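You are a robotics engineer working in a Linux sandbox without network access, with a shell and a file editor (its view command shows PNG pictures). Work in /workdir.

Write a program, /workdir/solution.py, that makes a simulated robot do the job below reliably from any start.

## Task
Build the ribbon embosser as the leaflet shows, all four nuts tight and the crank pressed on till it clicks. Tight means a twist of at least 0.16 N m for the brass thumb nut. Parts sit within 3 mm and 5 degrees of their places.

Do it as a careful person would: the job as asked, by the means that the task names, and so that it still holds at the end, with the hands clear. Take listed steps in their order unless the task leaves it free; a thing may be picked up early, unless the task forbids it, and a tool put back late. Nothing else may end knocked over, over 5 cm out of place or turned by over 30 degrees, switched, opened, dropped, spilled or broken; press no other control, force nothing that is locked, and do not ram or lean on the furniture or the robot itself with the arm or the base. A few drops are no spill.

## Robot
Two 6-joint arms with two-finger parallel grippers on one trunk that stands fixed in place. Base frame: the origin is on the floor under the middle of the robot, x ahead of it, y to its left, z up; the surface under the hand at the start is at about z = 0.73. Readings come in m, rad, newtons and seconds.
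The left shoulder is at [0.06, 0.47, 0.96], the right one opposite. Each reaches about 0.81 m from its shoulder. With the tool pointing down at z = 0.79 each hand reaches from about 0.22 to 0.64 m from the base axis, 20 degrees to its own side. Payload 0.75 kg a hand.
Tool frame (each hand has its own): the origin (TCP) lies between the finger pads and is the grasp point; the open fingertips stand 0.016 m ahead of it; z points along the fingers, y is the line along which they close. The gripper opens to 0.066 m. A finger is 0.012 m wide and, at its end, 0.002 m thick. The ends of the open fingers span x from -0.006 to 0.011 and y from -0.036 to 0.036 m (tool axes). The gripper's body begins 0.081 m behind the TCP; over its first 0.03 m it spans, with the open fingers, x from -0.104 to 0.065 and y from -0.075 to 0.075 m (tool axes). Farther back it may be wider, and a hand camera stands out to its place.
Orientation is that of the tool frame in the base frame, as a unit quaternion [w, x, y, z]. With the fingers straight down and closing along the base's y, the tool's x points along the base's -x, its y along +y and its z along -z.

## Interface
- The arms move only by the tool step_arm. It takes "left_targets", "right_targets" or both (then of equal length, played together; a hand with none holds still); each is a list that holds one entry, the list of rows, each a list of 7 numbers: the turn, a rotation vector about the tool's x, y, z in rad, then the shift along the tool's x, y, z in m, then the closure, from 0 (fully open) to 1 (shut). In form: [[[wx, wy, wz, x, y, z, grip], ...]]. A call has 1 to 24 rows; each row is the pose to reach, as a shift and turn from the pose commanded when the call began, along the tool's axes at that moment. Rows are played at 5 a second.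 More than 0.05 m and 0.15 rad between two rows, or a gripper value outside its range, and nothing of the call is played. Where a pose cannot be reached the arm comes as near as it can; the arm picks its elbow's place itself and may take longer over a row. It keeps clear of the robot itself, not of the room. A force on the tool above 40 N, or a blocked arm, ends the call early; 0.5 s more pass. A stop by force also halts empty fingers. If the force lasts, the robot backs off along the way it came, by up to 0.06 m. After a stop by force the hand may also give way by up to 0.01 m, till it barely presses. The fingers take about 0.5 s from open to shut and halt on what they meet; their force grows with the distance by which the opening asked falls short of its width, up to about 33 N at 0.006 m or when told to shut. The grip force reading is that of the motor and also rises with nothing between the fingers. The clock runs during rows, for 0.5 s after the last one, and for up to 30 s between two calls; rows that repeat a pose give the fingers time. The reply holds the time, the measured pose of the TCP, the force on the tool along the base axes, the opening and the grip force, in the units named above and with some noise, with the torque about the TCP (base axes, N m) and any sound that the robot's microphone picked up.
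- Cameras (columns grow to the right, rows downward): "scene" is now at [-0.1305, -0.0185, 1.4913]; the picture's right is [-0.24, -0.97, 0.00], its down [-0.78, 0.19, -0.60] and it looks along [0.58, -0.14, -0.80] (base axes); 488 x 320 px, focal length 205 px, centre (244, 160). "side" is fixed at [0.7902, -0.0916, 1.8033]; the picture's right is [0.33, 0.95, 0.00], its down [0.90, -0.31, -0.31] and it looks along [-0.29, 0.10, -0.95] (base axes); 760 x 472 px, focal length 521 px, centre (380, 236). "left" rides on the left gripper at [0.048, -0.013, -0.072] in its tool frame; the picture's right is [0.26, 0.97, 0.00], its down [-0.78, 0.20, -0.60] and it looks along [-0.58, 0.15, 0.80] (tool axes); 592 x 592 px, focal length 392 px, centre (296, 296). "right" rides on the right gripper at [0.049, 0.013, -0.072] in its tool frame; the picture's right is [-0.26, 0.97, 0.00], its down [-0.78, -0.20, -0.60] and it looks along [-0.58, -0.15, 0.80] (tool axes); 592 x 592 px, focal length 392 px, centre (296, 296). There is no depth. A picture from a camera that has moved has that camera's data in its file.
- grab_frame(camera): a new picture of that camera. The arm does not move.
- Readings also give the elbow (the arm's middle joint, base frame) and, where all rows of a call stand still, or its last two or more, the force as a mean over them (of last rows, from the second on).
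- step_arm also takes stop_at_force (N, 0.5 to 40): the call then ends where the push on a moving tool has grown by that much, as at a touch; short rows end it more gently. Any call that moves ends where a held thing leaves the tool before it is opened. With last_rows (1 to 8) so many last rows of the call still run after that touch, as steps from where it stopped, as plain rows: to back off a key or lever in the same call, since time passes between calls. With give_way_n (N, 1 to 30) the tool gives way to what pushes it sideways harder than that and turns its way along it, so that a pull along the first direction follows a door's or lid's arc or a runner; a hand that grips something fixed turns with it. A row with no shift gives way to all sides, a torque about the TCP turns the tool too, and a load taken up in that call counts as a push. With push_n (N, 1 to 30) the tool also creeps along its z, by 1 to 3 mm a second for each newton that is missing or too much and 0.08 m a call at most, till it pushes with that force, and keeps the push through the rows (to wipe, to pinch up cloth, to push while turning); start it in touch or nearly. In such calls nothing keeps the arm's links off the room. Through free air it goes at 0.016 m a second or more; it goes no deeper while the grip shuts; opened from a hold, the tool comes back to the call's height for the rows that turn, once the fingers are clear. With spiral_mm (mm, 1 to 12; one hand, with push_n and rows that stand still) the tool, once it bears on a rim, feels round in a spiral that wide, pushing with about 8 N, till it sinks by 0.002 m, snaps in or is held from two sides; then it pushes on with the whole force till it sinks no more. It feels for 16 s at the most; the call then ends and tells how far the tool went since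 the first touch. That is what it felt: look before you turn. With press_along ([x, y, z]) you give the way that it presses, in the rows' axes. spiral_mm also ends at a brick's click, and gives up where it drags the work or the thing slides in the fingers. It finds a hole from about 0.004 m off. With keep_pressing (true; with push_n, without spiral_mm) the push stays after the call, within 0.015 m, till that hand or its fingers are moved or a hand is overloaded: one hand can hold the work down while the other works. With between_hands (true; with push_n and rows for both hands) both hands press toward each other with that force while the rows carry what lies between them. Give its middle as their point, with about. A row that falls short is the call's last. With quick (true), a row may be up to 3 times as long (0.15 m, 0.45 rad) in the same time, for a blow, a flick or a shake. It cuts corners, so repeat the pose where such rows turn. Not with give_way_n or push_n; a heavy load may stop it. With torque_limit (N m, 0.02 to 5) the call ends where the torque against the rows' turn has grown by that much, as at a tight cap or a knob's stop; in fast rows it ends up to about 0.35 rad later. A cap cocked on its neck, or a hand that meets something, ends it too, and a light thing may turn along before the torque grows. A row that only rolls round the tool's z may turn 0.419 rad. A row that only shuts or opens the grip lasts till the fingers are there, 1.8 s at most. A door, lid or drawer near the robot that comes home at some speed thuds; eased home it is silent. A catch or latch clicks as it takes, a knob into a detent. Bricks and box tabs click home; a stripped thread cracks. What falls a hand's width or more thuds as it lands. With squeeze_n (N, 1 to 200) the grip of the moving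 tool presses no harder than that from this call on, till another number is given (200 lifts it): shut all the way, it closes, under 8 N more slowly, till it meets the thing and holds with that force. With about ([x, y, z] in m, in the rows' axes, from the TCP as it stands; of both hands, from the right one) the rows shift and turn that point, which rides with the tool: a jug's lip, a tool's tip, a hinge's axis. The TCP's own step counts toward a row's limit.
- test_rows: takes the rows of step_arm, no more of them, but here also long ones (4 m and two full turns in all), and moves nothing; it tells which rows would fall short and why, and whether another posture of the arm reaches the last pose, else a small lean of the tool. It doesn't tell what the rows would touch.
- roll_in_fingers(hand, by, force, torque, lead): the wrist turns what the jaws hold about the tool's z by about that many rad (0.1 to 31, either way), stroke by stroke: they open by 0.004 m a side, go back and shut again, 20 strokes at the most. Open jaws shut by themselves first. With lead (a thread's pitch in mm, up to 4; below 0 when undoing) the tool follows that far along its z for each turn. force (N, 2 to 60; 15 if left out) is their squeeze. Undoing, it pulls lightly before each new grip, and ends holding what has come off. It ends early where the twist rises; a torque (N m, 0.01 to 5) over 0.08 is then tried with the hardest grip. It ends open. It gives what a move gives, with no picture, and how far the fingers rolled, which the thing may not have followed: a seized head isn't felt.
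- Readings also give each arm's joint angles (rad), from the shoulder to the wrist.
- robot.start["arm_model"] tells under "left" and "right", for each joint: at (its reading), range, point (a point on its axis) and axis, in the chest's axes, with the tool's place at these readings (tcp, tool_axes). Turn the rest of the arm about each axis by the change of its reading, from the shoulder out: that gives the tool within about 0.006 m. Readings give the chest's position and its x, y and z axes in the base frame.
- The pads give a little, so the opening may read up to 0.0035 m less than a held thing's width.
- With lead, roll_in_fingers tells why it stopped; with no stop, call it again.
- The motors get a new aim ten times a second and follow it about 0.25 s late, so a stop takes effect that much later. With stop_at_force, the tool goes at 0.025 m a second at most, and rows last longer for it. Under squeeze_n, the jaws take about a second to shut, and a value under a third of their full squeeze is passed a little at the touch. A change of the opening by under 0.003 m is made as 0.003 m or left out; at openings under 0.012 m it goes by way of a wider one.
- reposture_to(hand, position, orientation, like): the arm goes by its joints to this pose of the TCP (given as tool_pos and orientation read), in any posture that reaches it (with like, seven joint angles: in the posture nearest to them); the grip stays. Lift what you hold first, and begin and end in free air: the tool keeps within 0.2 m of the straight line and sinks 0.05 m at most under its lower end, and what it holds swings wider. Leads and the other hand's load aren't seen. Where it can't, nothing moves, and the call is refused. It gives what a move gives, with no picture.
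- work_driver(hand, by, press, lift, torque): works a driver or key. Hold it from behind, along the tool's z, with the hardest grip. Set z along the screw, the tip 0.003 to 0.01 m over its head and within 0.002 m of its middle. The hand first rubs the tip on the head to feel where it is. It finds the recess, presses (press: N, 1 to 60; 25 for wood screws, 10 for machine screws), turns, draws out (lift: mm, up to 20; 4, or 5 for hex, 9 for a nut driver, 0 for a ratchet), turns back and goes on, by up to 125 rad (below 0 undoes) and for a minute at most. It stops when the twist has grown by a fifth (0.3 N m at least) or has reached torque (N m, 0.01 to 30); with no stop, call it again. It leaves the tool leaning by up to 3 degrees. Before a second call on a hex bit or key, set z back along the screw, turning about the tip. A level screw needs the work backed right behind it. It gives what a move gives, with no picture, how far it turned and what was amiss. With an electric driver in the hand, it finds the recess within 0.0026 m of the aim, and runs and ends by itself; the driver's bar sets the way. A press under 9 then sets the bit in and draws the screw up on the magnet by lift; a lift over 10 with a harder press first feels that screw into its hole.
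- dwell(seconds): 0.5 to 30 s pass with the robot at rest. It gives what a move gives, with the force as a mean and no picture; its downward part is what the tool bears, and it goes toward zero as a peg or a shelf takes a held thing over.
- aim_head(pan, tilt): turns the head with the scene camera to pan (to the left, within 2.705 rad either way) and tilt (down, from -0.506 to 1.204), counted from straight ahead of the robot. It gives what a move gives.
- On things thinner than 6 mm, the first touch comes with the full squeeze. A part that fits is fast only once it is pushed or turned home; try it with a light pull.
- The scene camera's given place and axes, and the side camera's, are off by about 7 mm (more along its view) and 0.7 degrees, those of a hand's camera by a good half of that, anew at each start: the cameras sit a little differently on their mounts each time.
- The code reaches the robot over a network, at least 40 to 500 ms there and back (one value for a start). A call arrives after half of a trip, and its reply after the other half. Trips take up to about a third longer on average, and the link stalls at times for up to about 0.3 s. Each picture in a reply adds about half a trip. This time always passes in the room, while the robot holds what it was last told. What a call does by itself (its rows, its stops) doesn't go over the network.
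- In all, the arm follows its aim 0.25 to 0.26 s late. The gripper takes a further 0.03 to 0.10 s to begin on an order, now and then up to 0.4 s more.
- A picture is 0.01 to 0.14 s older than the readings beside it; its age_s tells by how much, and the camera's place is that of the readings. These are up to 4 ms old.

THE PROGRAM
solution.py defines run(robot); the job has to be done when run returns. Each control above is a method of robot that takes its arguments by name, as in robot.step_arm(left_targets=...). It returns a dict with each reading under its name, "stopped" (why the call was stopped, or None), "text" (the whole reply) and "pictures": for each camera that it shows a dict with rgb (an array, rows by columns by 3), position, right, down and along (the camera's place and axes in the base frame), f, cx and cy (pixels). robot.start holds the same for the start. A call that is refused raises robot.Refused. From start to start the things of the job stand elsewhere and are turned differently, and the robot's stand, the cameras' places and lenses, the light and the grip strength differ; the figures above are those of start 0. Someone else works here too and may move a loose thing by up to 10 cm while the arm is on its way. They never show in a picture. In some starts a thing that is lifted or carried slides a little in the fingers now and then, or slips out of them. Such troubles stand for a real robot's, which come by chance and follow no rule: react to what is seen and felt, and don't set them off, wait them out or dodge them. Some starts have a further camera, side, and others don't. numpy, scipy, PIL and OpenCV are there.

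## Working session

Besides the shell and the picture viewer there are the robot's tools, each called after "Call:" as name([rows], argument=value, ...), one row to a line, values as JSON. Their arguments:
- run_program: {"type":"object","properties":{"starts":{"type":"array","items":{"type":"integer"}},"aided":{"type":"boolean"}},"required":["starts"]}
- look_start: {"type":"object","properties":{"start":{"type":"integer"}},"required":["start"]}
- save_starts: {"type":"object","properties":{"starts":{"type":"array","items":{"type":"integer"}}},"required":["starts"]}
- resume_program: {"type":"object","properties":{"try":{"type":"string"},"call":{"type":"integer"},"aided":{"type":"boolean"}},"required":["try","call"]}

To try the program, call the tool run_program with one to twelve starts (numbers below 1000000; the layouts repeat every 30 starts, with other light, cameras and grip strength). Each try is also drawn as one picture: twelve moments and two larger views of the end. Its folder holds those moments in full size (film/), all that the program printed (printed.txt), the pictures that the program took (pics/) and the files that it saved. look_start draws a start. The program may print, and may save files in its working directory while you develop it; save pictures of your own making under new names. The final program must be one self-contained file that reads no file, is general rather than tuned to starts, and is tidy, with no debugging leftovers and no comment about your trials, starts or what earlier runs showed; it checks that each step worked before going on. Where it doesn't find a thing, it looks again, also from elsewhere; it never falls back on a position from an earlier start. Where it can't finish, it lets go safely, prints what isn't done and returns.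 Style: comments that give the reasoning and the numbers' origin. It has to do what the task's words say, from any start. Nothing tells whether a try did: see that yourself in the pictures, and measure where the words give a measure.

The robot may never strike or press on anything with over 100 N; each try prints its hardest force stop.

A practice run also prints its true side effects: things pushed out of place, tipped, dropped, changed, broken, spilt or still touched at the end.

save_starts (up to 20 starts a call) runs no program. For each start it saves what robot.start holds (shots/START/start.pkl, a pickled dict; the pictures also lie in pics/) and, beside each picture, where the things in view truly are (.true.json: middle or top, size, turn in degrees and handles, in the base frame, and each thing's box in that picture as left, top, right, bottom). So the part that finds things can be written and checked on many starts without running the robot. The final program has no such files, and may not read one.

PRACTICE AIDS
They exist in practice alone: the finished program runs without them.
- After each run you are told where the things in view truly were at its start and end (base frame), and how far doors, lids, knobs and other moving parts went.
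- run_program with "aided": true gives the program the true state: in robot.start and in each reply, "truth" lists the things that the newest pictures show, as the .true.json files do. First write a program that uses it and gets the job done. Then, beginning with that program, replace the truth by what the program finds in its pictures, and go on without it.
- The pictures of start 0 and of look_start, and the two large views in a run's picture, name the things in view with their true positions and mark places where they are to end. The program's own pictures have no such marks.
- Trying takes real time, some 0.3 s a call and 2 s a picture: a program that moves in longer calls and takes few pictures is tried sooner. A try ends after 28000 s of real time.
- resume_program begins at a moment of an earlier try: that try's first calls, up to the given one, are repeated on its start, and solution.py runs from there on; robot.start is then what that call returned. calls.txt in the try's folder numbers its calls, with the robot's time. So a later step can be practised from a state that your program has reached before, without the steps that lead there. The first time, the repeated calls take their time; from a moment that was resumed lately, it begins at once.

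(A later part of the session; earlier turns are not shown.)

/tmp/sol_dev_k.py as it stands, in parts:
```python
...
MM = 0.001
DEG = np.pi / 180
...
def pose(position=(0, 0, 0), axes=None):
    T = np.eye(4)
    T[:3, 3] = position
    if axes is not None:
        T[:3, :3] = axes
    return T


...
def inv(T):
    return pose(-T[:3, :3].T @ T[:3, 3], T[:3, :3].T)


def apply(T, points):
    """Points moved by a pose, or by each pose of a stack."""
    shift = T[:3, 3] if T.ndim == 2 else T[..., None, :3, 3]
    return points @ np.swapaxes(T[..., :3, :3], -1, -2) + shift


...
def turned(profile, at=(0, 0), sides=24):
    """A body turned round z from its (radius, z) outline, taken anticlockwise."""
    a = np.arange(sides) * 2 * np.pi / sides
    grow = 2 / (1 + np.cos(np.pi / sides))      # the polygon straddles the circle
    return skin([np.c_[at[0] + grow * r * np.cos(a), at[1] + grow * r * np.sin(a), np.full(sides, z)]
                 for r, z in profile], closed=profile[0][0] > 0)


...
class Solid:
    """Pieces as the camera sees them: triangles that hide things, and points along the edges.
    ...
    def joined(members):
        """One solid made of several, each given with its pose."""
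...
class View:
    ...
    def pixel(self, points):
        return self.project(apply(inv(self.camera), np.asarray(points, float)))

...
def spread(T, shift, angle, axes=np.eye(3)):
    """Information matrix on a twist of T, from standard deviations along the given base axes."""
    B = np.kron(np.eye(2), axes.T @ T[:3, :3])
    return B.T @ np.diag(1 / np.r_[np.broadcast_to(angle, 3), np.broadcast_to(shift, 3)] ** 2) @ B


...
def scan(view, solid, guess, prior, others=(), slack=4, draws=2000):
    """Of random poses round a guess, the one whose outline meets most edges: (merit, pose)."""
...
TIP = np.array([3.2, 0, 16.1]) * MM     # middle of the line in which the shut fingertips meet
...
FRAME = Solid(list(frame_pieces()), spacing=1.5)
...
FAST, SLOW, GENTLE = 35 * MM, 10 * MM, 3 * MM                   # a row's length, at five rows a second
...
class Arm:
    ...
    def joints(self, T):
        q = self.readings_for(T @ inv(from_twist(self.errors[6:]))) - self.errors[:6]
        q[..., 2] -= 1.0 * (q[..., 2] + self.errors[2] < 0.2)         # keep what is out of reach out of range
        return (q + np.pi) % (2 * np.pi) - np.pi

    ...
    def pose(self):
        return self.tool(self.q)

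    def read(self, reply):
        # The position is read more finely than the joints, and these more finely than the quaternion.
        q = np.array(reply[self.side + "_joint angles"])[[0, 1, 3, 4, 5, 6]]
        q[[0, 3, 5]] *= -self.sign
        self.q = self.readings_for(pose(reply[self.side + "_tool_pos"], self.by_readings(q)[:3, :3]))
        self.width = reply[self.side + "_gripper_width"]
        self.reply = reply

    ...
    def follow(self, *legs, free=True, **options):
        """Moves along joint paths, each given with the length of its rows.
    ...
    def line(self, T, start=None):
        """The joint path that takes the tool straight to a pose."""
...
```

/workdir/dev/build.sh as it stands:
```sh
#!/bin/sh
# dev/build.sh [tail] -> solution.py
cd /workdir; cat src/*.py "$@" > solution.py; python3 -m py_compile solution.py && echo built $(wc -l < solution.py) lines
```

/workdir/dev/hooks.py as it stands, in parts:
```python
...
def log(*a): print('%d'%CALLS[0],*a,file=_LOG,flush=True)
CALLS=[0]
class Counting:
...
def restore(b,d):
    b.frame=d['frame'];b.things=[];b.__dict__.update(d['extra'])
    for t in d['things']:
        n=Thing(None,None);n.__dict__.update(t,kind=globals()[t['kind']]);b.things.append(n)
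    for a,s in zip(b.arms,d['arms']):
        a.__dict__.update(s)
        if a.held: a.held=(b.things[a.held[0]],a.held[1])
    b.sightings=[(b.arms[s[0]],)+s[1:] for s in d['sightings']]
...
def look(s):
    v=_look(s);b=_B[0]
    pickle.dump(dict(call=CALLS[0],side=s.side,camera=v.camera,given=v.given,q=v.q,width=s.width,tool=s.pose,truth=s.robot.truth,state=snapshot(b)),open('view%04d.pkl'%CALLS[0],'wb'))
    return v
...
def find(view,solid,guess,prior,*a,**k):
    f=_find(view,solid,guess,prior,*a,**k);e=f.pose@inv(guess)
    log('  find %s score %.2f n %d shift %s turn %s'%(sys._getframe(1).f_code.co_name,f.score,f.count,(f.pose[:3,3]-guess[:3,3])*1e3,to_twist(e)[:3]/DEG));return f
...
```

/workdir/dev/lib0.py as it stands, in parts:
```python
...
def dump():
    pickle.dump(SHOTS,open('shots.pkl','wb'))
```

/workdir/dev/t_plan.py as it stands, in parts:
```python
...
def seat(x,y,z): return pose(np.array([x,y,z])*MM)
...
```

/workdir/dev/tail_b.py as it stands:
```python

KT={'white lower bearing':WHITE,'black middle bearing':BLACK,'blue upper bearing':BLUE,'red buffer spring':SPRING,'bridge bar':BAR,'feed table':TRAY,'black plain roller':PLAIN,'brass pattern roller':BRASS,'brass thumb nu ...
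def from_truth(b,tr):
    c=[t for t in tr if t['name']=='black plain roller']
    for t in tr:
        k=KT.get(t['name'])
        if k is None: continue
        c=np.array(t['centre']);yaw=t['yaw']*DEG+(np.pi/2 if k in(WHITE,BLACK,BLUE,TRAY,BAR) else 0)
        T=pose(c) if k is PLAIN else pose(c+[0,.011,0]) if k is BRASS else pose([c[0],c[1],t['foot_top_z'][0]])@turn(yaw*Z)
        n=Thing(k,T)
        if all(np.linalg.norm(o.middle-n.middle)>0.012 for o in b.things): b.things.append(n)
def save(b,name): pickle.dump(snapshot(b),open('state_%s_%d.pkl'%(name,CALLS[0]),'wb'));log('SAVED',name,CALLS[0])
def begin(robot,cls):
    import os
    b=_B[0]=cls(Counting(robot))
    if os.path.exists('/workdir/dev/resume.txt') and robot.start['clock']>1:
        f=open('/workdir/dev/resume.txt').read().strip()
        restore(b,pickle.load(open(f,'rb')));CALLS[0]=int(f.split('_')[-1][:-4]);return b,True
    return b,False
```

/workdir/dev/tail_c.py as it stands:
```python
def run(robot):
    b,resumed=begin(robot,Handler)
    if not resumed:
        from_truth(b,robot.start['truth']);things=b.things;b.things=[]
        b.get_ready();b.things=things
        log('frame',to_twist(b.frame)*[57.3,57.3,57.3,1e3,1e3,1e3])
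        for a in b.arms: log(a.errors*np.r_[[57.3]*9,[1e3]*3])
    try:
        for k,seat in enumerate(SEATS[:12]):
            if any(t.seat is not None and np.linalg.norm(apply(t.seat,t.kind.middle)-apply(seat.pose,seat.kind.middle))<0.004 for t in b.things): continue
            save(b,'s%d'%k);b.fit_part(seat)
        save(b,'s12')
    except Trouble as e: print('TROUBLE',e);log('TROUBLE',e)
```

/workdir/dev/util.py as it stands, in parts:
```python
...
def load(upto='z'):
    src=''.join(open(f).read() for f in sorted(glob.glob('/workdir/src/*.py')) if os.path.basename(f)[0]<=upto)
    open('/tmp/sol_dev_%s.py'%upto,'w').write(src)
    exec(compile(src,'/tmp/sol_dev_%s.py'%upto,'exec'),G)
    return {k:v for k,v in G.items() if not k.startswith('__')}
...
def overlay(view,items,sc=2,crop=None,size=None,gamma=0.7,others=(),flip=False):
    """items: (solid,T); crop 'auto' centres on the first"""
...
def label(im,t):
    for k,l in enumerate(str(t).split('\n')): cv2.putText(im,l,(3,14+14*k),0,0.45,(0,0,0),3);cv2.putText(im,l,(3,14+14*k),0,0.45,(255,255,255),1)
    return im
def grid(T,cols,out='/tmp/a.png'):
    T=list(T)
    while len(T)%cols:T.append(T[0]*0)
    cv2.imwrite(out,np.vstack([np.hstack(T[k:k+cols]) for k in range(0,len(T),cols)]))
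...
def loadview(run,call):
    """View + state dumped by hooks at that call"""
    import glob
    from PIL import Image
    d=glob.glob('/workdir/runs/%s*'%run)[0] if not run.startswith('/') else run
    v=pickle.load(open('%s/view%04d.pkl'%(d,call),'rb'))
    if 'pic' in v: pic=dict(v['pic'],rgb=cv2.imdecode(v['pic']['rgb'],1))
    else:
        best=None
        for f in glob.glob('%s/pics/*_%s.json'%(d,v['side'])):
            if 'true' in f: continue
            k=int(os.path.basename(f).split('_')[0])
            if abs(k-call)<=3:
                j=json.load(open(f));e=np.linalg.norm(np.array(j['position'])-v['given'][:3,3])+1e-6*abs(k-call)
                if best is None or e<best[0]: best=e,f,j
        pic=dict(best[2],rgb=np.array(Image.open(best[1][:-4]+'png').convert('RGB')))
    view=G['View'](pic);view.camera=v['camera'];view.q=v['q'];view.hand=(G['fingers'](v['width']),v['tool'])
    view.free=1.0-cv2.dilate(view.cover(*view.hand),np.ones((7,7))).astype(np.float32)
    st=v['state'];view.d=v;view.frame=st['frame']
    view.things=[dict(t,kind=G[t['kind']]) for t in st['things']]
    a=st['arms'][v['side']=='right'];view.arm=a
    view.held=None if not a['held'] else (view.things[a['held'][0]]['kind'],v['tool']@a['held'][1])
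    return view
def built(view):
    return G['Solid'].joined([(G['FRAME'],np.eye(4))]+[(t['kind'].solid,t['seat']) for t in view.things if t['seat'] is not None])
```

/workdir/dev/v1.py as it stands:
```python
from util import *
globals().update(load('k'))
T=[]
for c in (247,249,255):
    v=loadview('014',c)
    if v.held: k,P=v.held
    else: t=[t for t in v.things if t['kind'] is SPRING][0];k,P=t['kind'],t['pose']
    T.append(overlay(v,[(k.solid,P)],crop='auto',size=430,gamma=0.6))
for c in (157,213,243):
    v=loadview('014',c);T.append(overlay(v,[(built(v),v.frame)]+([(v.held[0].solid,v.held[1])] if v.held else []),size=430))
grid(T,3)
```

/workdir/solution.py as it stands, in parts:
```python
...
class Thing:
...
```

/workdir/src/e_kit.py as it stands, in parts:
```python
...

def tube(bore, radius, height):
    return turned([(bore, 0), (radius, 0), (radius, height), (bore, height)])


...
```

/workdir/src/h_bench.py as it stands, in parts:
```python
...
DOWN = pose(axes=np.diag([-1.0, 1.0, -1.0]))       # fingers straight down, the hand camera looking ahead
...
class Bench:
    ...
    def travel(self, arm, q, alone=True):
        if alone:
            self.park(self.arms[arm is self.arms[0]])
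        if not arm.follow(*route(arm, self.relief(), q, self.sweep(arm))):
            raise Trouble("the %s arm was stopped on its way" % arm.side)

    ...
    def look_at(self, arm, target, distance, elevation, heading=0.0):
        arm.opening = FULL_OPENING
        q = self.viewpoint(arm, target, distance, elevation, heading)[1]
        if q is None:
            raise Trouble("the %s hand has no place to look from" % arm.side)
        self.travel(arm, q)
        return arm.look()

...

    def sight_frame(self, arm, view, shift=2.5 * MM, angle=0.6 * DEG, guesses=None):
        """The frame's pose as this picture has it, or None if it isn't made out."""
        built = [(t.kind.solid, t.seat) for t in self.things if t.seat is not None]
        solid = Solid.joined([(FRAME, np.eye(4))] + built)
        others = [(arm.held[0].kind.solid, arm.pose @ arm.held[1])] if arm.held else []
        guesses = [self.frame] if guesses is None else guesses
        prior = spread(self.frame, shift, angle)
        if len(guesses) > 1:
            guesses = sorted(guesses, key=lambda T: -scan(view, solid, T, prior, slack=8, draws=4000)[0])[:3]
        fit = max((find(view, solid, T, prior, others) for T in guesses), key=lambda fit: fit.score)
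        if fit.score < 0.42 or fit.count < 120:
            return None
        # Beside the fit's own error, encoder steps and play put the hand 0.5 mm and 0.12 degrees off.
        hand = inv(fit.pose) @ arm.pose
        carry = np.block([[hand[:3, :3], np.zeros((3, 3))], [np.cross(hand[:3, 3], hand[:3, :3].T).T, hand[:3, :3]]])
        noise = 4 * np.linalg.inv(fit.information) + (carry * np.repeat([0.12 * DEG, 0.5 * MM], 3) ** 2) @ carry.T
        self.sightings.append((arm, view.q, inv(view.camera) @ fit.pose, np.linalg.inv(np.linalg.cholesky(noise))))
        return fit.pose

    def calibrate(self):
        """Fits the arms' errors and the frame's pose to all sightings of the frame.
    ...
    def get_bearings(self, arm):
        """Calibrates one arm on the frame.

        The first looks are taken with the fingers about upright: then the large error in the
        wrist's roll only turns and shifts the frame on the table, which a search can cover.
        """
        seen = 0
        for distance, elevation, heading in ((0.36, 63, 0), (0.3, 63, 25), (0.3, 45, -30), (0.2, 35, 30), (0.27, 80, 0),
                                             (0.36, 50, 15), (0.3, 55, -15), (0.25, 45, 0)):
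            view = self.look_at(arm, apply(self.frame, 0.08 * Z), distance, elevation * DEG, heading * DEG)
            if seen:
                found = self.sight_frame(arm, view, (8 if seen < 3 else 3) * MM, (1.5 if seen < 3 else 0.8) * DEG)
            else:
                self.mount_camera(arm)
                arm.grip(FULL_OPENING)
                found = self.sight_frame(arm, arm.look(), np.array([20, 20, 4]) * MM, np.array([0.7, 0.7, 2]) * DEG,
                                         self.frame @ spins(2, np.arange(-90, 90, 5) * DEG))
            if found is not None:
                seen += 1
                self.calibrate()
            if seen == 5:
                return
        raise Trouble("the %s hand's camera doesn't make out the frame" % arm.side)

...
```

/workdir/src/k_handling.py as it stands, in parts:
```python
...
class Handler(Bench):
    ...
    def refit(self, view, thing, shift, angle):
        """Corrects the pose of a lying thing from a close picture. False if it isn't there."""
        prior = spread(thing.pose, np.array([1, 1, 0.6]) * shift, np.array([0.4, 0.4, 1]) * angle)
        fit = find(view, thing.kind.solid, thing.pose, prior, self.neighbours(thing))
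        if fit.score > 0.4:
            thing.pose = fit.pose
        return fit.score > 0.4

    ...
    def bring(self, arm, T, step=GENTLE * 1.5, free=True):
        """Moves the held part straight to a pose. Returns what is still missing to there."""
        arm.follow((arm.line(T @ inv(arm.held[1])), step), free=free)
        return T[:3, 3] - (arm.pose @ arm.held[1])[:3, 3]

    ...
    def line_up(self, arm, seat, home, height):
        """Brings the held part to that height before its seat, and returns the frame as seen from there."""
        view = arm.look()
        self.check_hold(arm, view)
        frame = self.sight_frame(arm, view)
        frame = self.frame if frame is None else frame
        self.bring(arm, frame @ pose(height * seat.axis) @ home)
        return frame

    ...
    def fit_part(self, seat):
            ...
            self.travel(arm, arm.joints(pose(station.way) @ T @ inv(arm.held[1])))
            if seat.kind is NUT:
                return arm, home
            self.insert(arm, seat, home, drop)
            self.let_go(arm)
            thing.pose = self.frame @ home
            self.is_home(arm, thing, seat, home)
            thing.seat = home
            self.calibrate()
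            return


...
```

View /tmp/a.png

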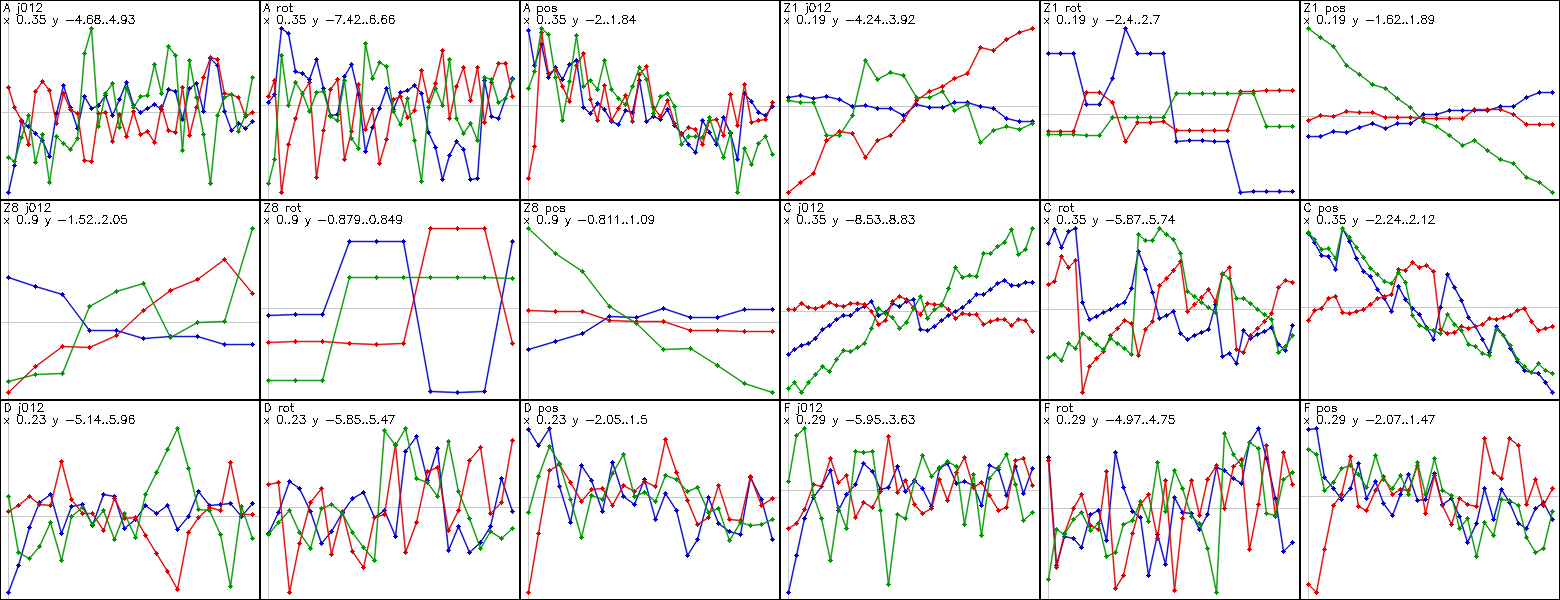

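```bash
cd /workdir/dev; ls ../runs/014_start24/pics | wc -l; ls ../runs/014_start24/pics | tail -5; sed -i 's/if abs(k-call)<=3:/if True:/' util.py; python3 - <<'E'
p='/workdir/dev/hooks.py';s=open(p).read()
s=s.replace("pickle.dump(dict(call=CALLS[0],side=s.side,","pickle.dump(dict(pic=dict(rgb=cv2.imencode('.png',v.rgb.astype(np.uint8))[1],f=v.f,cx=v.centre[0]+.5,cy=v.centre[1]+.5,position=v.given[:3,3],right=v.given[:3,0],down=v.given[:3,1],along=v.given[:3,2]),call=CALLS[0],side=s.side,")
open(p,'w').write(s)
E
python3 v1.py
```

```text
156
289_left.png
291_left.json
291_left.png
297_left.json
297_left.png
```

View /tmp/a.png

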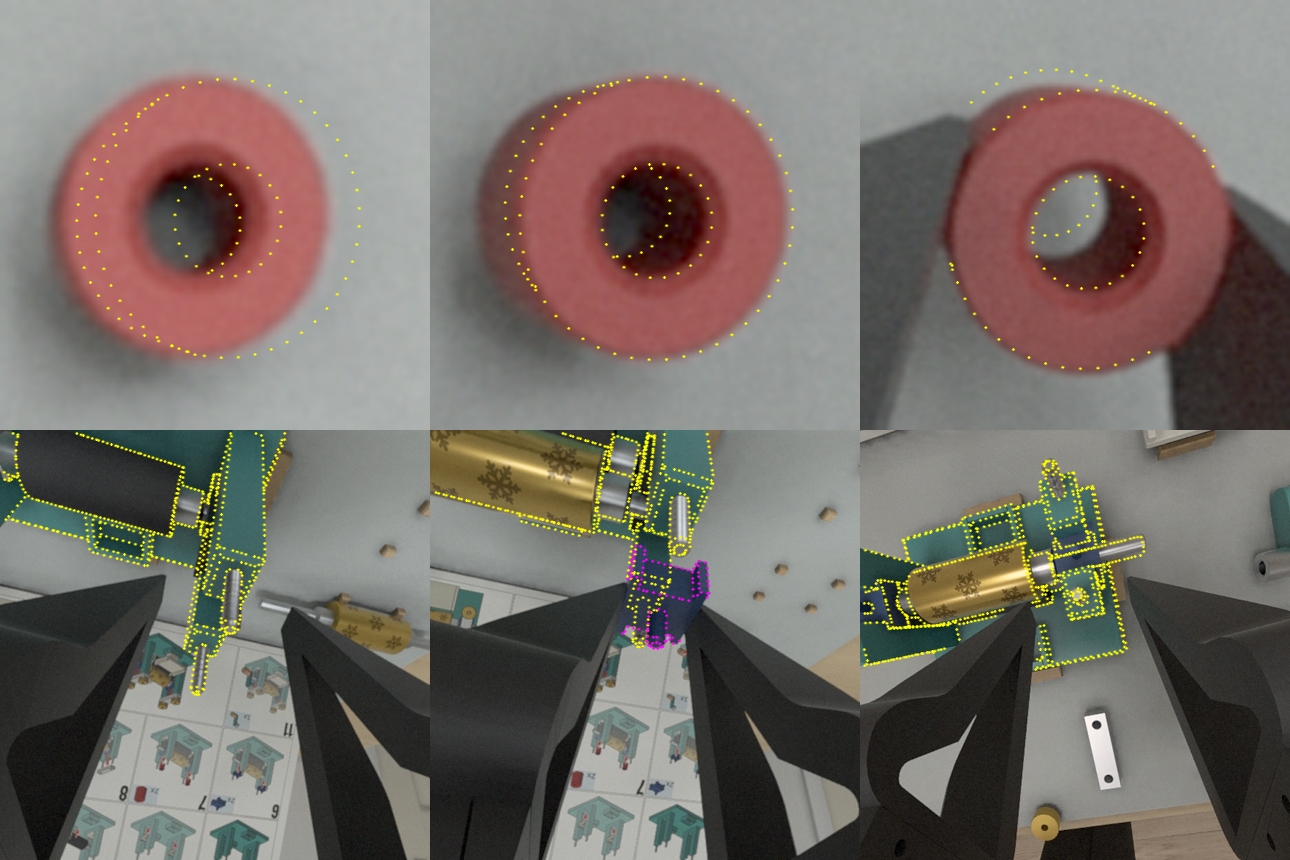

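```bash
cd /workdir; sed -n '1,3p;240,246p' runs/014_start24/calls.txt | cut -c1-120; python3 - <<'E'
import pickle,glob
for c in (55,58,97,100,122,124,190,193,255):
    v=pickle.load(open('/workdir/runs/014_start24/view%04d.pkl'%c,'rb'))
    a=v['state']['arms'][v['side']=='right'];import numpy as np
    P=v['tool']@a['held'][1]
    t=min(v['truth'],key=lambda t:np.linalg.norm(t['centre']-P[:3,3]))
    print(c,t['name'],t['centre'],t['yaw'],t['tilt'],P[:3,3].round(4),np.degrees(np.arccos(P[2,2])).round(1))
E
python3 - <<'E'
p='/workdir/src/e_kit.py';s=open(p).read()
s=s.replace('''def tube(bore, radius, height):
    return turned([(bore, 0), (radius, 0), (radius, height), (bore, height)])''','''def tube(bore, radius, height, sunk=1.2):
    """A ring, its bore countersunk at both ends."""
    return turned([(bore + sunk, 0), (radius, 0), (radius, height), (bore + sunk, height), (bore, height - sunk), (bore, sunk)])''')
open(p,'w').write(s)
p='/workdir/src/h_bench.py';s=open(p).read()
s=s.replace("if fit.score < 0.42 or fit.count < 120:","if fit.score < (0.42 if shift is not SURE else 0.3) or fit.count < 120:").replace("(0.42 if shift is not SURE else 0.3)","(0.3 if built else 0.4)")
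open(p,'w').write(s)
p='/workdir/src/k_handling.py';s=open(p).read()
s=s.replace("np.array([0.4, 0.4, 1]) * angle)","np.array([0.08, 0.08, 1]) * angle)")
open(p,'w').write(s)
E
echo /workdir/runs/014_start24/state_s8_243.pkl > dev/resume.txt; dev/build.sh dev/hooks.py dev/tail_b.py dev/tail_c.py
```

```text
1 1.9 s reposture_to
2 4.0 s reposture_to
3 5.5 s aim_head
240 508.8 s step_arm
241 511.0 s step_arm
242 513.9 s step_arm
243 514.4 s grab_frame
244 522.0 s step_arm
245 524.3 s step_arm
246 529.2 s step_arm
55 white lower bearing [0.396, 0.268, 0.757] -163.0 0 [0.3984 0.2656 0.7507] 0.8
58 white lower bearing [0.458, 0.011, 0.87] -90.0 0 [0.4599 0.0085 0.863 ] 0.3
97 white lower bearing [0.293, -0.023, 0.756] -179.0 1 [ 0.2945 -0.0232  0.7501] 0.5
100 white lower bearing [0.458, -0.111, 0.871] 90.0 3 [ 0.4598 -0.1133  0.8657] 0.5
122 black plain roller [0.451, 0.161, 0.774] 0.0 90 [0.4521 0.1572 0.7738] 1.6
124 black plain roller [0.455, -0.055, 0.866] 0.0 90 [ 0.4553 -0.0573  0.8654] 30.1
190 brass pattern roller [0.537, 0.151, 0.773] 7.0 90 [0.5375 0.1585 0.7737] 1.5
193 brass pattern roller [0.456, -0.065, 0.864] 0.0 90 [ 0.4566 -0.0557  0.8647] 30.0
255 red buffer spring [0.408, 0.151, 0.763] 22.0 9 [0.407  0.1505 0.753 ] 8.5
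built 1489 lines
```

Call:
resume_program(try="014_start24", call=243, aided=true)

```text
start 24: the program crashed; ended at 515 s after 0 calls; force stops 0; side effects: none; picture: runs/015_start24/film.png
truly, at the start (base frame, m): white lower bearing middle [0.294, 0.126, 0.746], turned -74.0 degrees; black middle bearing middle [0.361, -0.049, 0.756], turned 104.0 degrees; blue upper bearing middle [0.346, 0.025, 0.752], turned -138.0 degrees; red buffer spring middle [0.407, 0.151, 0.749], turned 23.0 degrees; bridge bar middle [0.312, -0.095, 0.744], turned -90.0 degrees; feed table middle [0.547, -0.205, 0.764], turned -90.0 degrees; white lower bearing middle [0.395, 0.269, 0.746], turned -162.0 degrees; black middle bearing middle [0.367, 0.19, 0.756], turned -18.0 degrees; blue upper bearing middle [0.303, 0.17, 0.752], turned -4.0 degrees; red buffer spring middle [0.274, -0.263, 0.749], turned -119.0 degrees; bridge bar middle [0.403, -0.184, 0.744], turned 157.0 degrees; feed table middle [0.591, -0.332, 0.764], turned -122.0 degrees; black plain roller middle [0.451, 0.162, 0.756], turned 0.0 degrees; brass pattern roller middle [0.536, 0.151, 0.756], turned 0.0 degrees; brass thumb nut middle [0.273, -0.189, 0.745], turned -67.0 degrees; brass thumb nut middle [0.361, -0.357, 0.745], turned 115.0 degrees
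truly, at the end (base frame, m): white lower bearing middle [0.458, -0.112, 0.772], turned 90.0 degrees; black middle bearing middle [0.458, -0.113, 0.796], turned 90.0 degrees; blue upper bearing middle [0.458, 0.012, 0.826], turned -90.0 degrees; red buffer spring middle [0.407, 0.151, 0.749], turned 23.0 degrees; bridge bar middle [0.312, -0.095, 0.744], turned -90.0 degrees; feed table middle [0.547, -0.205, 0.764], turned -90.0 degrees; white lower bearing middle [0.457, 0.012, 0.772], turned -91.0 degrees; black middle bearing middle [0.458, 0.012, 0.796], turned 90.0 degrees; blue upper bearing middle [0.458, -0.113, 0.826], turned -90.0 degrees; red buffer spring middle [0.274, -0.263, 0.749], turned -119.0 degrees; bridge bar middle [0.403, -0.184, 0.744], turned 157.0 degrees; feed table middle [0.591, -0.332, 0.764], turned -122.0 degrees; black plain roller middle [0.457, -0.05, 0.778], turned 0.0 degrees; brass pattern roller middle [0.458, -0.063, 0.812], turned 0.0 degrees; brass thumb nut middle [0.273, -0.189, 0.745], turned -67.0 degrees; brass thumb nut middle [0.361, -0.357, 0.745], turned 115.0 degrees
Traceback (most recent call last):
  File "solution.py", line 1478, in run
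    b,resumed=begin(robot,Handler)
              ~~~~~^^^^^^^^^^^^^^^
  File "solution.py", line 1472, in begin
    b=_B[0]=cls(Counting(robot))
            ~~~^^^^^^^^^^^^^^^^^
  File "solution.py", line 912, in __init__
    self.arms = [Arm(robot, side) for side in ("left", "right")]
                 ~~~^^^^^^^^^^^^^
  File "solution.py", line 691, in __init__
    self.stated_mount = inv(self.by_readings(self.q)) @ View(robot.start["pictures"][side]).given
                                                             ~~~~~~~~~~~~~~~~~~~~~~~^^^^^^
KeyError: 'left'
```

```bash
cd /workdir; python3 - <<'E'
p='/workdir/dev/tail_b.py';s=open(p).read()
a=s.index("def begin(")
s=s[:a]+'''def begin(robot,cls):
    c=Counting(robot)
    if 'left' in robot.start.get('pictures',{}) and 'right' in robot.start['pictures'] and robot.start.get('clock',9)<1:
        b=_B[0]=cls(c);return b,False
    c.start=pickle.load(open('/workdir/shots/24/start.pkl','rb'));b=_B[0]=cls(c)
    f=open('/workdir/dev/resume.txt').read().strip()
    restore(b,pickle.load(open(f,'rb')));CALLS[0]=int(f.split('_')[-1][:-4]);return b,True
'''
open(p,'w').write(s)
E
cat > dev/lg.sh <<'E'
#!/bin/sh
# dev/lg.sh RUN [grep -v pattern]
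sed 's/shift/s/; s/turn/t/; s/score/sc/; s/  */ /g; s/find //; s/<genexpr>/frame/' /workdir/runs/$1*/log.txt | grep -Ev "${2:-zzzz}" | cut -c1-${3:-120}
E
chmod +x dev/lg.sh; dev/build.sh dev/hooks.py dev/tail_b.py dev/tail_c.py
```

```text
built 1489 lines
```

Call:
resume_program(try="014_start24", call=243, aided=true)

```text
start 24: the program crashed; ended at 515 s after 0 calls; force stops 0; side effects: none; picture: runs/016_start24/film.png
truly, at the start (base frame, m): white lower bearing middle [0.294, 0.126, 0.746], turned -74.0 degrees; black middle bearing middle [0.361, -0.049, 0.756], turned 104.0 degrees; blue upper bearing middle [0.346, 0.025, 0.752], turned -138.0 degrees; red buffer spring middle [0.407, 0.151, 0.749], turned 23.0 degrees; bridge bar middle [0.312, -0.095, 0.744], turned -90.0 degrees; feed table middle [0.547, -0.205, 0.764], turned -90.0 degrees; white lower bearing middle [0.395, 0.269, 0.746], turned -162.0 degrees; black middle bearing middle [0.367, 0.19, 0.756], turned -18.0 degrees; blue upper bearing middle [0.303, 0.17, 0.752], turned -4.0 degrees; red buffer spring middle [0.274, -0.263, 0.749], turned -119.0 degrees; bridge bar middle [0.403, -0.184, 0.744], turned 157.0 degrees; feed table middle [0.591, -0.332, 0.764], turned -122.0 degrees; black plain roller middle [0.451, 0.162, 0.756], turned 0.0 degrees; brass pattern roller middle [0.536, 0.151, 0.756], turned 0.0 degrees; brass thumb nut middle [0.273, -0.189, 0.745], turned -67.0 degrees; brass thumb nut middle [0.361, -0.357, 0.745], turned 115.0 degrees
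truly, at the end (base frame, m): white lower bearing middle [0.458, -0.112, 0.772], turned 90.0 degrees; black middle bearing middle [0.458, -0.113, 0.796], turned 90.0 degrees; blue upper bearing middle [0.458, 0.012, 0.826], turned -90.0 degrees; red buffer spring middle [0.407, 0.151, 0.749], turned 23.0 degrees; bridge bar middle [0.312, -0.095, 0.744], turned -90.0 degrees; feed table middle [0.547, -0.205, 0.764], turned -90.0 degrees; white lower bearing middle [0.457, 0.012, 0.772], turned -91.0 degrees; black middle bearing middle [0.458, 0.012, 0.796], turned 90.0 degrees; blue upper bearing middle [0.458, -0.113, 0.826], turned -90.0 degrees; red buffer spring middle [0.274, -0.263, 0.749], turned -119.0 degrees; bridge bar middle [0.403, -0.184, 0.744], turned 157.0 degrees; feed table middle [0.591, -0.332, 0.764], turned -122.0 degrees; black plain roller middle [0.457, -0.05, 0.778], turned 0.0 degrees; brass pattern roller middle [0.458, -0.063, 0.812], turned 0.0 degrees; brass thumb nut middle [0.273, -0.189, 0.745], turned -67.0 degrees; brass thumb nut middle [0.361, -0.357, 0.745], turned 115.0 degrees
Traceback (most recent call last):
  File "solution.py", line 1478, in run
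    b,resumed=begin(robot,Handler)
              ~~~~~^^^^^^^^^^^^^^^
  File "solution.py", line 1476, in begin
    restore(b,pickle.load(open(f,'rb')));CALLS[0]=int(f.split('_')[-1][:-4]);return b,True
    ~~~~~~~^^^^^^^^^^^^^^^^^^^^^^^^^^^^^
  File "solution.py", line 1438, in restore
    n=Thing(None,None);n.__dict__.update(t,kind=globals()[t['kind']]);b.things.append(n)
  File "solution.py", line 902, in __init__
    self.setbacks = np.zeros(len(kind.grips))       # by grip: a cost for having failed
                                 ^^^^^^^^^^
AttributeError: 'NoneType' object has no attribute 'grips'
```

```bash
cd /workdir; dev/lg.sh 016 "refit|is_home"
```

```text
(no output)
```

```bash
cd /workdir; python3 - <<'E'
p='/workdir/dev/hooks.py';s=open(p).read()
s=s.replace("n=Thing(None,None);n.__dict__.update(t,kind=globals()[t['kind']]);b.things.append(n)","k=globals()[t['kind']];n=Thing(k,None);n.__dict__.update(t,kind=k,setbacks=n.setbacks);b.things.append(n)")
open(p,'w').write(s)
E
dev/build.sh dev/hooks.py dev/tail_b.py dev/tail_c.py
cat > dev/smoke.py <<'E'
# runs solution.py's run() up to the first robot call
import runpy,os,sys,traceback
os.makedirs('/tmp/smoke',exist_ok=True);os.chdir('/tmp/smoke')
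class Done(BaseException): pass
class R:
    start={};Refused=KeyError
    def __getattr__(s,n):
        def f(**k): raise Done(n)
        return f
try: runpy.run_path('/workdir/solution.py')['run'](R())
except Done as e: print('smoke ok',e)
E
python3 dev/smoke.py; which pyflakes; python3 -c "import pyflakes" 
```

```text
built 1489 lines
smoke ok step_armwhich: no pyflakes in (/usr/local/sbin:/usr/local/bin:/usr/sbin:/usr/bin:/sbin:/bin)
Traceback (most recent call last):
  File "<string>", line 1, in <module>
    import pyflakes
ModuleNotFoundError: No module named 'pyflakes'
```

Call:
resume_program(try="014_start24", call=243, aided=true)

```text
start 24: the program ran to its end; ended at 726 s after 103 calls; force stops 0; side effects: none; picture: runs/017_start24/film.png
truly, at the start (base frame, m): white lower bearing middle [0.294, 0.126, 0.746], turned -74.0 degrees; black middle bearing middle [0.361, -0.049, 0.756], turned 104.0 degrees; blue upper bearing middle [0.346, 0.025, 0.752], turned -138.0 degrees; red buffer spring middle [0.407, 0.151, 0.749], turned 23.0 degrees; bridge bar middle [0.312, -0.095, 0.744], turned -90.0 degrees; feed table middle [0.547, -0.205, 0.764], turned -90.0 degrees; white lower bearing middle [0.395, 0.269, 0.746], turned -162.0 degrees; black middle bearing middle [0.367, 0.19, 0.756], turned -18.0 degrees; blue upper bearing middle [0.303, 0.17, 0.752], turned -4.0 degrees; red buffer spring middle [0.274, -0.263, 0.749], turned -119.0 degrees; bridge bar middle [0.403, -0.184, 0.744], turned 157.0 degrees; feed table middle [0.591, -0.332, 0.764], turned -122.0 degrees; black plain roller middle [0.451, 0.162, 0.756], turned 0.0 degrees; brass pattern roller middle [0.536, 0.151, 0.756], turned 0.0 degrees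; brass thumb nut middle [0.273, -0.189, 0.745], turned -67.0 degrees; brass thumb nut middle [0.361, -0.357, 0.745], turned 115.0 degrees
truly, at the end (base frame, m): black middle bearing middle [0.458, -0.113, 0.796], turned 90.0 degrees; blue upper bearing middle [0.458, 0.013, 0.826], turned -90.0 degrees; red buffer spring middle [0.458, -0.005, 0.834], turned 177.0 degrees; bridge bar middle [0.458, -0.112, 0.857], turned 90.0 degrees; feed table middle [0.547, -0.205, 0.764], turned -90.0 degrees; white lower bearing middle [0.457, 0.012, 0.772], turned -91.0 degrees; black middle bearing middle [0.458, 0.012, 0.796], turned 90.0 degrees; blue upper bearing middle [0.458, -0.113, 0.826], turned -90.0 degrees; red buffer spring middle [0.459, -0.112, 0.842], turned -71.0 degrees; bridge bar middle [0.457, 0.011, 0.853], turned 91.0 degrees; feed table middle [0.591, -0.332, 0.764], turned -122.0 degrees; black plain roller middle [0.458, -0.05, 0.778], turned 0.0 degrees; brass pattern roller middle [0.458, -0.062, 0.812], turned 0.0 degrees; brass thumb nut middle [0.273, -0.189, 0.745], turned -67.0 degrees; brass thumb nut middle [0.361, -0.357, 0.745], turned 115.0 degrees; brass thumb nut middle [0.254, -0.031, 0.745], turned -103.0 degrees
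```

```bash
cd /workdir; dev/lg.sh 017 "refit|is_home"
```

```text
243 SAVED s8 243
243 PLAN left spring 0.53 left 21 goal
252 grip width 15.9 force 30.7 miss [ 0.58 -0.06 -1.09] lean 21
254 check_hold sc 0.81 n 96 s [0.97 0.61 1.01] t [ 0.49 -0.19 0.24]
257 check_hold sc 0.68 n 96 s [0.24 0.04 0.5 ] t [-0.09 -0.47 0.24]
257 frame sc 0.32 n 1332 s [ 0.61 -0.32 1.33] t [-0.08 0.15 0.07]
259 check_hold sc 0.71 n 96 s [ 0.02 0.06 -0. ] t [ 0.22 -0.17 -0.05]
259 frame sc 0.34 n 1294 s [ 0.61 -0.06 1.31] t [-0.01 0.37 0.01]
261 insert 8.0 miss [ 0.61 1.77 -3.65]
264 frame sc 0.36 n 2130 s [0.66 0.21 1.72] t [ 0.07 -0. -0.14]
264 home? 0.3028154452798095 [-7.41 -7.52 -0.77] [1.67 9.1 1.2 ]
264 SAVED s9 264
264 PLAN right spring 0.26 right 18 goal
274 grip width 15.9 force 31.1 miss [-0.09 -1.46 -0.68] lean 1
276 check_hold sc 0.71 n 98 s [-1.09 0.79 -0.37] t [-0.49 -0.74 0.16]
278 check_hold sc 0.66 n 97 s [-0.01 -0.1 -0.28] t [-0.42 -0.45 0.03]
278 frame sc 0.37 n 1972 s [ 0.51 0.31 -0.14] t [0.6 0.39 0.17]
280 check_hold sc 0.67 n 97 s [ 0.08 -0.05 0.22] t [-0.04 0.23 0.01]
280 frame sc 0.37 n 1964 s [ 0.4 0.39 -0.64] t [0.58 0.46 0.18]
282 insert 12.0 miss [ 0.25 -1.15 1.62]
283 insert 4.0 miss [ 0.17 -0.87 -3.38]
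286 frame sc 0.36 n 2559 s [ 0.79 -0.26 0.08] t [ 0.18 -0.1 0.2 ]
286 home? 0.7671367170570872 [-3.76 0.16 0.31] [0.11 0.14 6.24]
286 SAVED s10 286
286 PLAN left bridge bar 0.54 right 3 goal
294 grip width 17.0 force 30.8 miss [-2. 0.46 -0.48] lean 20
296 check_hold sc 0.72 n 222 s [-1.11 -0.86 -0.64] t [-0.13 1.57 -0.06]
300 check_hold sc 0.73 n 220 s [-0.17 -0.32 0.54] t [-0.27 4.77 0.56]
300 frame sc 0.44 n 1015 s [-0.33 1.66 1.19] t [ 1.66 0.63 -0.45]
302 check_hold sc 0.75 n 222 s [-0.07 0.24 -0.14] t [ 0.34 -1.68 -0.53]
302 frame sc 0.50 n 810 s [-0.02 1.99 1.57] t [ 1.76 0.26 -0.43]
304 insert 14.3 miss [ 0.45 -0.94 -4.75]
305 insert -2.0 miss [ 2.38 -2.48 -0.52]
308 frame sc 0.31 n 1858 s [-0.4 1.93 2.47] t [ 1.31 0.59 -0.36]
308 home? 0.8362702208212186 [ 3.72 -0.3 0.91] [ 1.82 0.25 -3.16]
308 SAVED s11 308
308 PLAN right bridge bar 0.0 right 0 goal
315 grip width 17.0 force 31.4 miss [-0.25 -0.46 -0.58] lean 1
317 check_hold sc 0.70 n 226 s [-0.3 -0.01 1.95] t [ 0.52 -0.03 -0.27]
320 check_hold sc 0.65 n 225 s [ 0.01 -0.32 -1.01] t [-0.75 0.21 0.59]
320 frame sc 0.42 n 1231 s [-0.81 0.11 2.82] t [0.7 0.94 0.28]
322 check_hold sc 0.66 n 188 s [-0.04 0.27 0.13] t [ 0.03 0.19 -0.66]
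322 frame sc 0.41 n 1195 s [-0.73 0.09 2.79] t [1.34 1.07 0.28]
324 insert 14.3 miss [-0.82 -1.08 -8.01]
326 check_hold sc 0.62 n 222 s [-0.14 -0.02 -1.87] t [0.21 0.2 0.67]
326 frame sc 0.39 n 1269 s [-0.66 -0.23 2.7 ] t [1.22 0.95 0.44]
328 check_hold sc 0.65 n 222 s [ 0.02 -0.01 -0.12] t [ 0.16 0. -0. ]
328 frame sc 0.42 n 1253 s [-0.63 -0.14 2.87] t [1.15 1.02 0.39]
330 insert 14.3 miss [-0.44 -0.2 -7.96]
332 check_hold sc 0.60 n 223 s [ 0.09 0.09 -0.07] t [ 0.12 -0.32 -0.1 ]
332 frame sc 0.40 n 1210 s [-0.62 -0.61 2.73] t [0.52 0.94 0.26]
334 check_hold sc 0.61 n 221 s [-0.06 -0.06 0.21] t [-0.25 0.09 0.02]
334 frame sc 0.40 n 1180 s [-0.87 -0.24 2.7 ] t [0.74 0.99 0.26]
336 insert 14.3 miss [-1.38 -1.33 -7.77]
338 check_hold sc 0.67 n 223 s [-0.07 -0.03 0.07] t [0.19 0.32 0.01]
338 frame sc 0.39 n 1319 s [-0.62 -0.14 2.34] t [0.54 0.93 0.19]
340 check_hold sc 0.63 n 223 s [-0.06 0.06 0.13] t [-0.03 0.17 -0.04]
340 frame sc 0.40 n 1178 s [-0.87 -0.24 2.64] t [0.94 1. 0.34]
342 insert 14.3 miss [ 1.21 -1.37 1.31]
343 insert -2.0 miss [ 0.12 -1.5 -5.27]
346 frame sc 0.32 n 1812 s [-0.32 -0.29 2.75] t [0.22 0.67 0.22]
346 home? 0.7620865572977806 [-1.15 1.05 0.14] [-0.18 -0.38 0.86]
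346 SAVED s12 346
```

```bash
cd /workdir/dev; cat > v2.py <<'E'
from util import *
globals().update(load('k'))
T=[];run=sys.argv[1];half=int(sys.argv[2])
for c in map(int,sys.argv[3:]):
    v=loadview(run,c)
    tip=v.pixel(apply(v.hand[1],TIP+0.012*Z)).astype(int)
    crop=(tip[0]-half,tip[1]-half,tip[0]+half,tip[1]+half)
    T.append(label(overlay(v,[(built(v),v.frame)]+([(v.held[0].solid,v.held[1])] if v.held else []),size=440,crop=crop,gamma=0.6),c))
grid(T,3)
E
python3 v2.py 017 130 257 259 264 280 286 322
```

```text
(no output)
```

View /tmp/a.png

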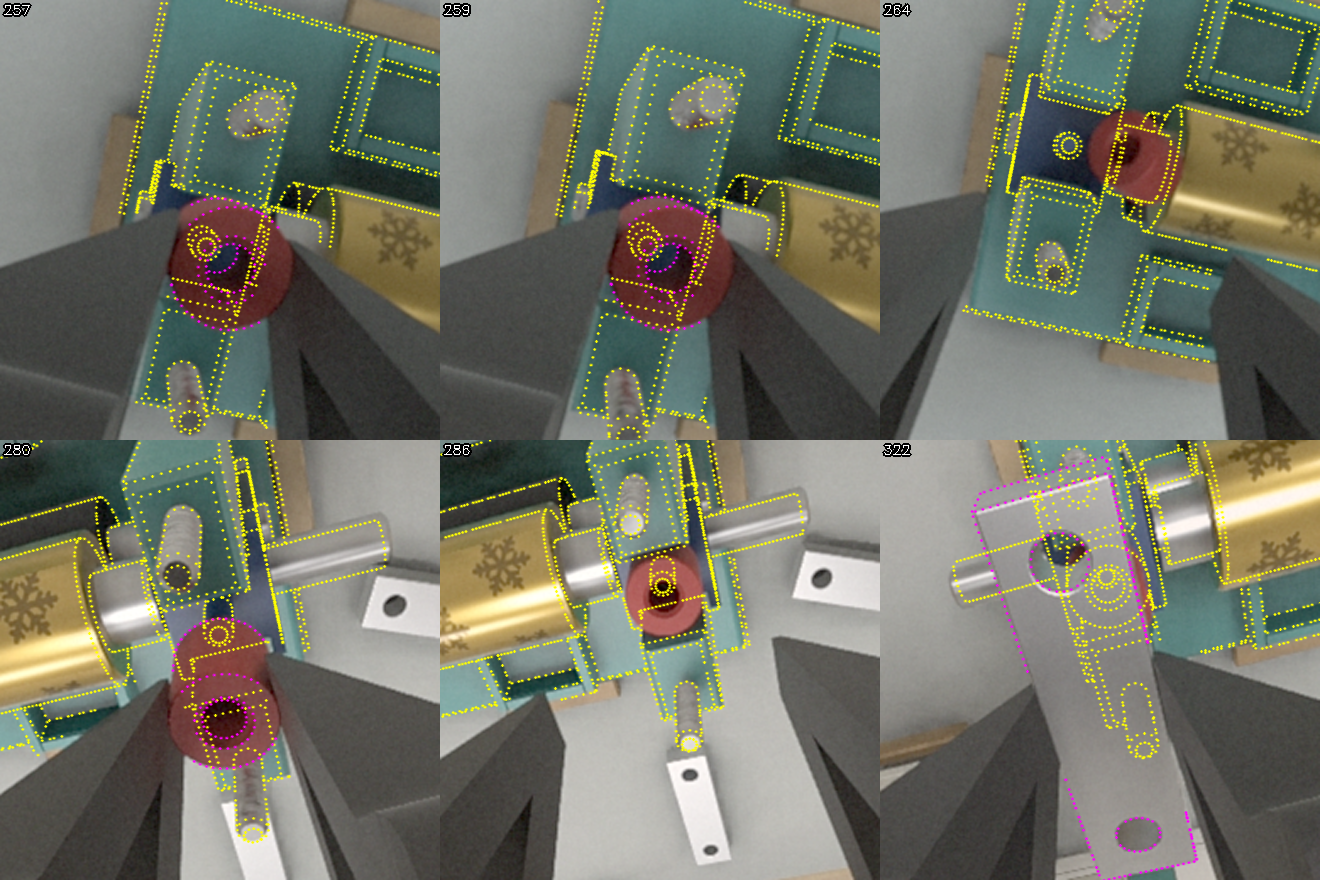

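```bash
cd /workdir; python3 - <<'E'
p='/workdir/src/h_bench.py';s=open(p).read()
a=s.index("    def sight_frame(");b=s.index("        # Beside the fit's own error")
s=s[:a]+'''    def in_the_way(self, arm):
        """What hides parts of the frame from a hand's camera."""
        built = [(t.kind.solid, self.frame @ t.seat) for t in self.things if t.seat is not None]
        return built + ([(arm.held[0].kind.solid, arm.pose @ arm.held[1])] if arm.held else [])

    def frame_as_seen(self, arm, view, place):
        """The frame's pose as a picture has it, which takes out what error the calibration leaves near that place."""
        middle = pose(place)
        prior = spread(self.frame @ middle, np.array([1.5, 1.5, 0.8]) * MM, 0.25 * DEG)
        fit = find(view, Solid.joined([(FRAME, inv(middle))]), self.frame @ middle, prior, self.in_the_way(arm), slack=3)
        return fit.pose @ inv(middle) if fit.score > 0.3 and fit.count > 100 else self.frame

    def sight_frame(self, arm, view, shift=2.5 * MM, angle=0.6 * DEG, guesses=None):
        """Notes the frame's pose in a picture, for calibrating. False if it isn't made out."""
        guesses = [self.frame] if guesses is None else guesses
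        prior = spread(self.frame, shift, angle)
        if len(guesses) > 1:
            guesses = sorted(guesses, key=lambda T: -scan(view, FRAME, T, prior, slack=8, draws=4000)[0])[:3]
        fit = max((find(view, FRAME, T, prior, self.in_the_way(arm)) for T in guesses), key=lambda fit: fit.score)
        if fit.score < 0.4 or fit.count < 120:
            return False
'''+s[b:]
s=s.replace("np.linalg.inv(np.linalg.cholesky(noise))))\n        return fit.pose","np.linalg.inv(np.linalg.cholesky(noise))))\n        return True")
s=s.replace("            if found is not None:\n","            if found:\n")
open(p,'w').write(s)
p='/workdir/src/k_handling.py';s=open(p).read()
s=s.replace('''        frame = self.sight_frame(arm, view)
        frame = self.frame if frame is None else frame
        self.bring(''','''        frame = self.frame_as_seen(arm, view, seat.pose[:3, 3] + seat.depth * seat.axis)
        self.bring(''')
s=s.replace('''        frame = self.sight_frame(arm, view)
        frame = self.frame if frame is None else frame
''','''        frame = self.frame_as_seen(arm, view, seat.pose[:3, 3])
''')
s=s.replace("            self.calibrate()\n","")
open(p,'w').write(s)
p='/workdir/dev/hooks.py';s=open(p).read()
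s+='''def tr(b,name):
    return [(t['centre'],t['yaw'],t['tilt']) for t in b.robot.truth if name in t['name']]
def wrench(a): return np.r_[a.reply[a.side+'_contact_force']],np.r_[a.reply[a.side+'_wrist_torque']]
'''
open(p,'w').write(s)
E
cat > dev/tail_x.py <<'E'
def run(robot):
    b,resumed=begin(robot,Handler);a=b.arms[1]
    v=b.look_at(a,apply(b.frame,np.r_[0,-62,98]*MM),0.15,25*DEG,60*DEG);log(tr(b,'spring'))
    a.opening=0.007
    T=b.frame@pose(np.r_[0,-62,125]*MM)@DOWN@pose(-TIP)
    b.travel(a,a.joints(T));a.look()
    for z in (118,114,111,108,105,102,99,96,92,88):
        a.follow((a.line(b.frame@pose(np.r_[0,-62,z]*MM)@DOWN@pose(-TIP)),GENTLE),free=z>112)
        log(z,apply(inv(b.frame)@a.pose,TIP)*1e3,wrench(a))
    a.follow((a.line(T),GENTLE));a.look();log(tr(b,'spring'))
    v=b.look_at(a,apply(b.frame,np.r_[0,-62,98]*MM),0.15,25*DEG,60*DEG)
E
echo /workdir/runs/017_start24/state_s10_286.pkl > dev/resume.txt; dev/build.sh dev/hooks.py dev/tail_b.py dev/tail_x.py; python3 dev/smoke.py; tail -2 runs/017_start24/calls.txt
```

```text
built 1496 lines
smoke ok step_arm
345 725.3 s step_arm
346 725.7 s grab_frame
```

Call:
resume_program(try="017_start24", call=286, aided=true)

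```text
start 24: the program ran to its end; ended at 655 s after 20 calls; force stops 0; side effects: none; picture: runs/018_start24/film.png
truly, at the start (base frame, m): white lower bearing middle [0.294, 0.126, 0.746], turned -74.0 degrees; black middle bearing middle [0.361, -0.049, 0.756], turned 104.0 degrees; blue upper bearing middle [0.346, 0.025, 0.752], turned -138.0 degrees; red buffer spring middle [0.407, 0.151, 0.749], turned 23.0 degrees; bridge bar middle [0.312, -0.095, 0.744], turned -90.0 degrees; feed table middle [0.547, -0.205, 0.764], turned -90.0 degrees; white lower bearing middle [0.395, 0.269, 0.746], turned -162.0 degrees; black middle bearing middle [0.367, 0.19, 0.756], turned -18.0 degrees; blue upper bearing middle [0.303, 0.17, 0.752], turned -4.0 degrees; red buffer spring middle [0.274, -0.263, 0.749], turned -119.0 degrees; bridge bar middle [0.403, -0.184, 0.744], turned 157.0 degrees; feed table middle [0.591, -0.332, 0.764], turned -122.0 degrees; black plain roller middle [0.451, 0.162, 0.756], turned 0.0 degrees; brass pattern roller middle [0.536, 0.151, 0.756], turned 0.0 degrees; brass thumb nut middle [0.273, -0.189, 0.745], turned -67.0 degrees; brass thumb nut middle [0.361, -0.357, 0.745], turned 115.0 degrees
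truly, at the end (base frame, m): white lower bearing middle [0.458, -0.112, 0.772], turned 90.0 degrees; black middle bearing middle [0.458, -0.112, 0.796], turned 90.0 degrees; blue upper bearing middle [0.458, 0.013, 0.826], turned -90.0 degrees; red buffer spring middle [0.456, -0.004, 0.833], turned 160.0 degrees; bridge bar middle [0.312, -0.095, 0.744], turned -90.0 degrees; feed table middle [0.547, -0.205, 0.764], turned -90.0 degrees; black middle bearing middle [0.458, 0.013, 0.796], turned 90.0 degrees; blue upper bearing middle [0.458, -0.111, 0.826], turned -90.0 degrees; red buffer spring middle [0.459, -0.111, 0.838], turned -88.0 degrees; bridge bar middle [0.403, -0.184, 0.744], turned 157.0 degrees; feed table middle [0.591, -0.332, 0.764], turned -122.0 degrees; black plain roller middle [0.458, -0.05, 0.778], turned 0.0 degrees; brass pattern roller middle [0.459, -0.061, 0.812], turned 0.0 degrees; brass thumb nut middle [0.273, -0.189, 0.745], turned -67.0 degrees; brass thumb nut middle [0.361, -0.357, 0.745], turned 115.0 degrees; brass thumb nut middle [0.254, -0.031, 0.745], turned -103.0 degrees
```

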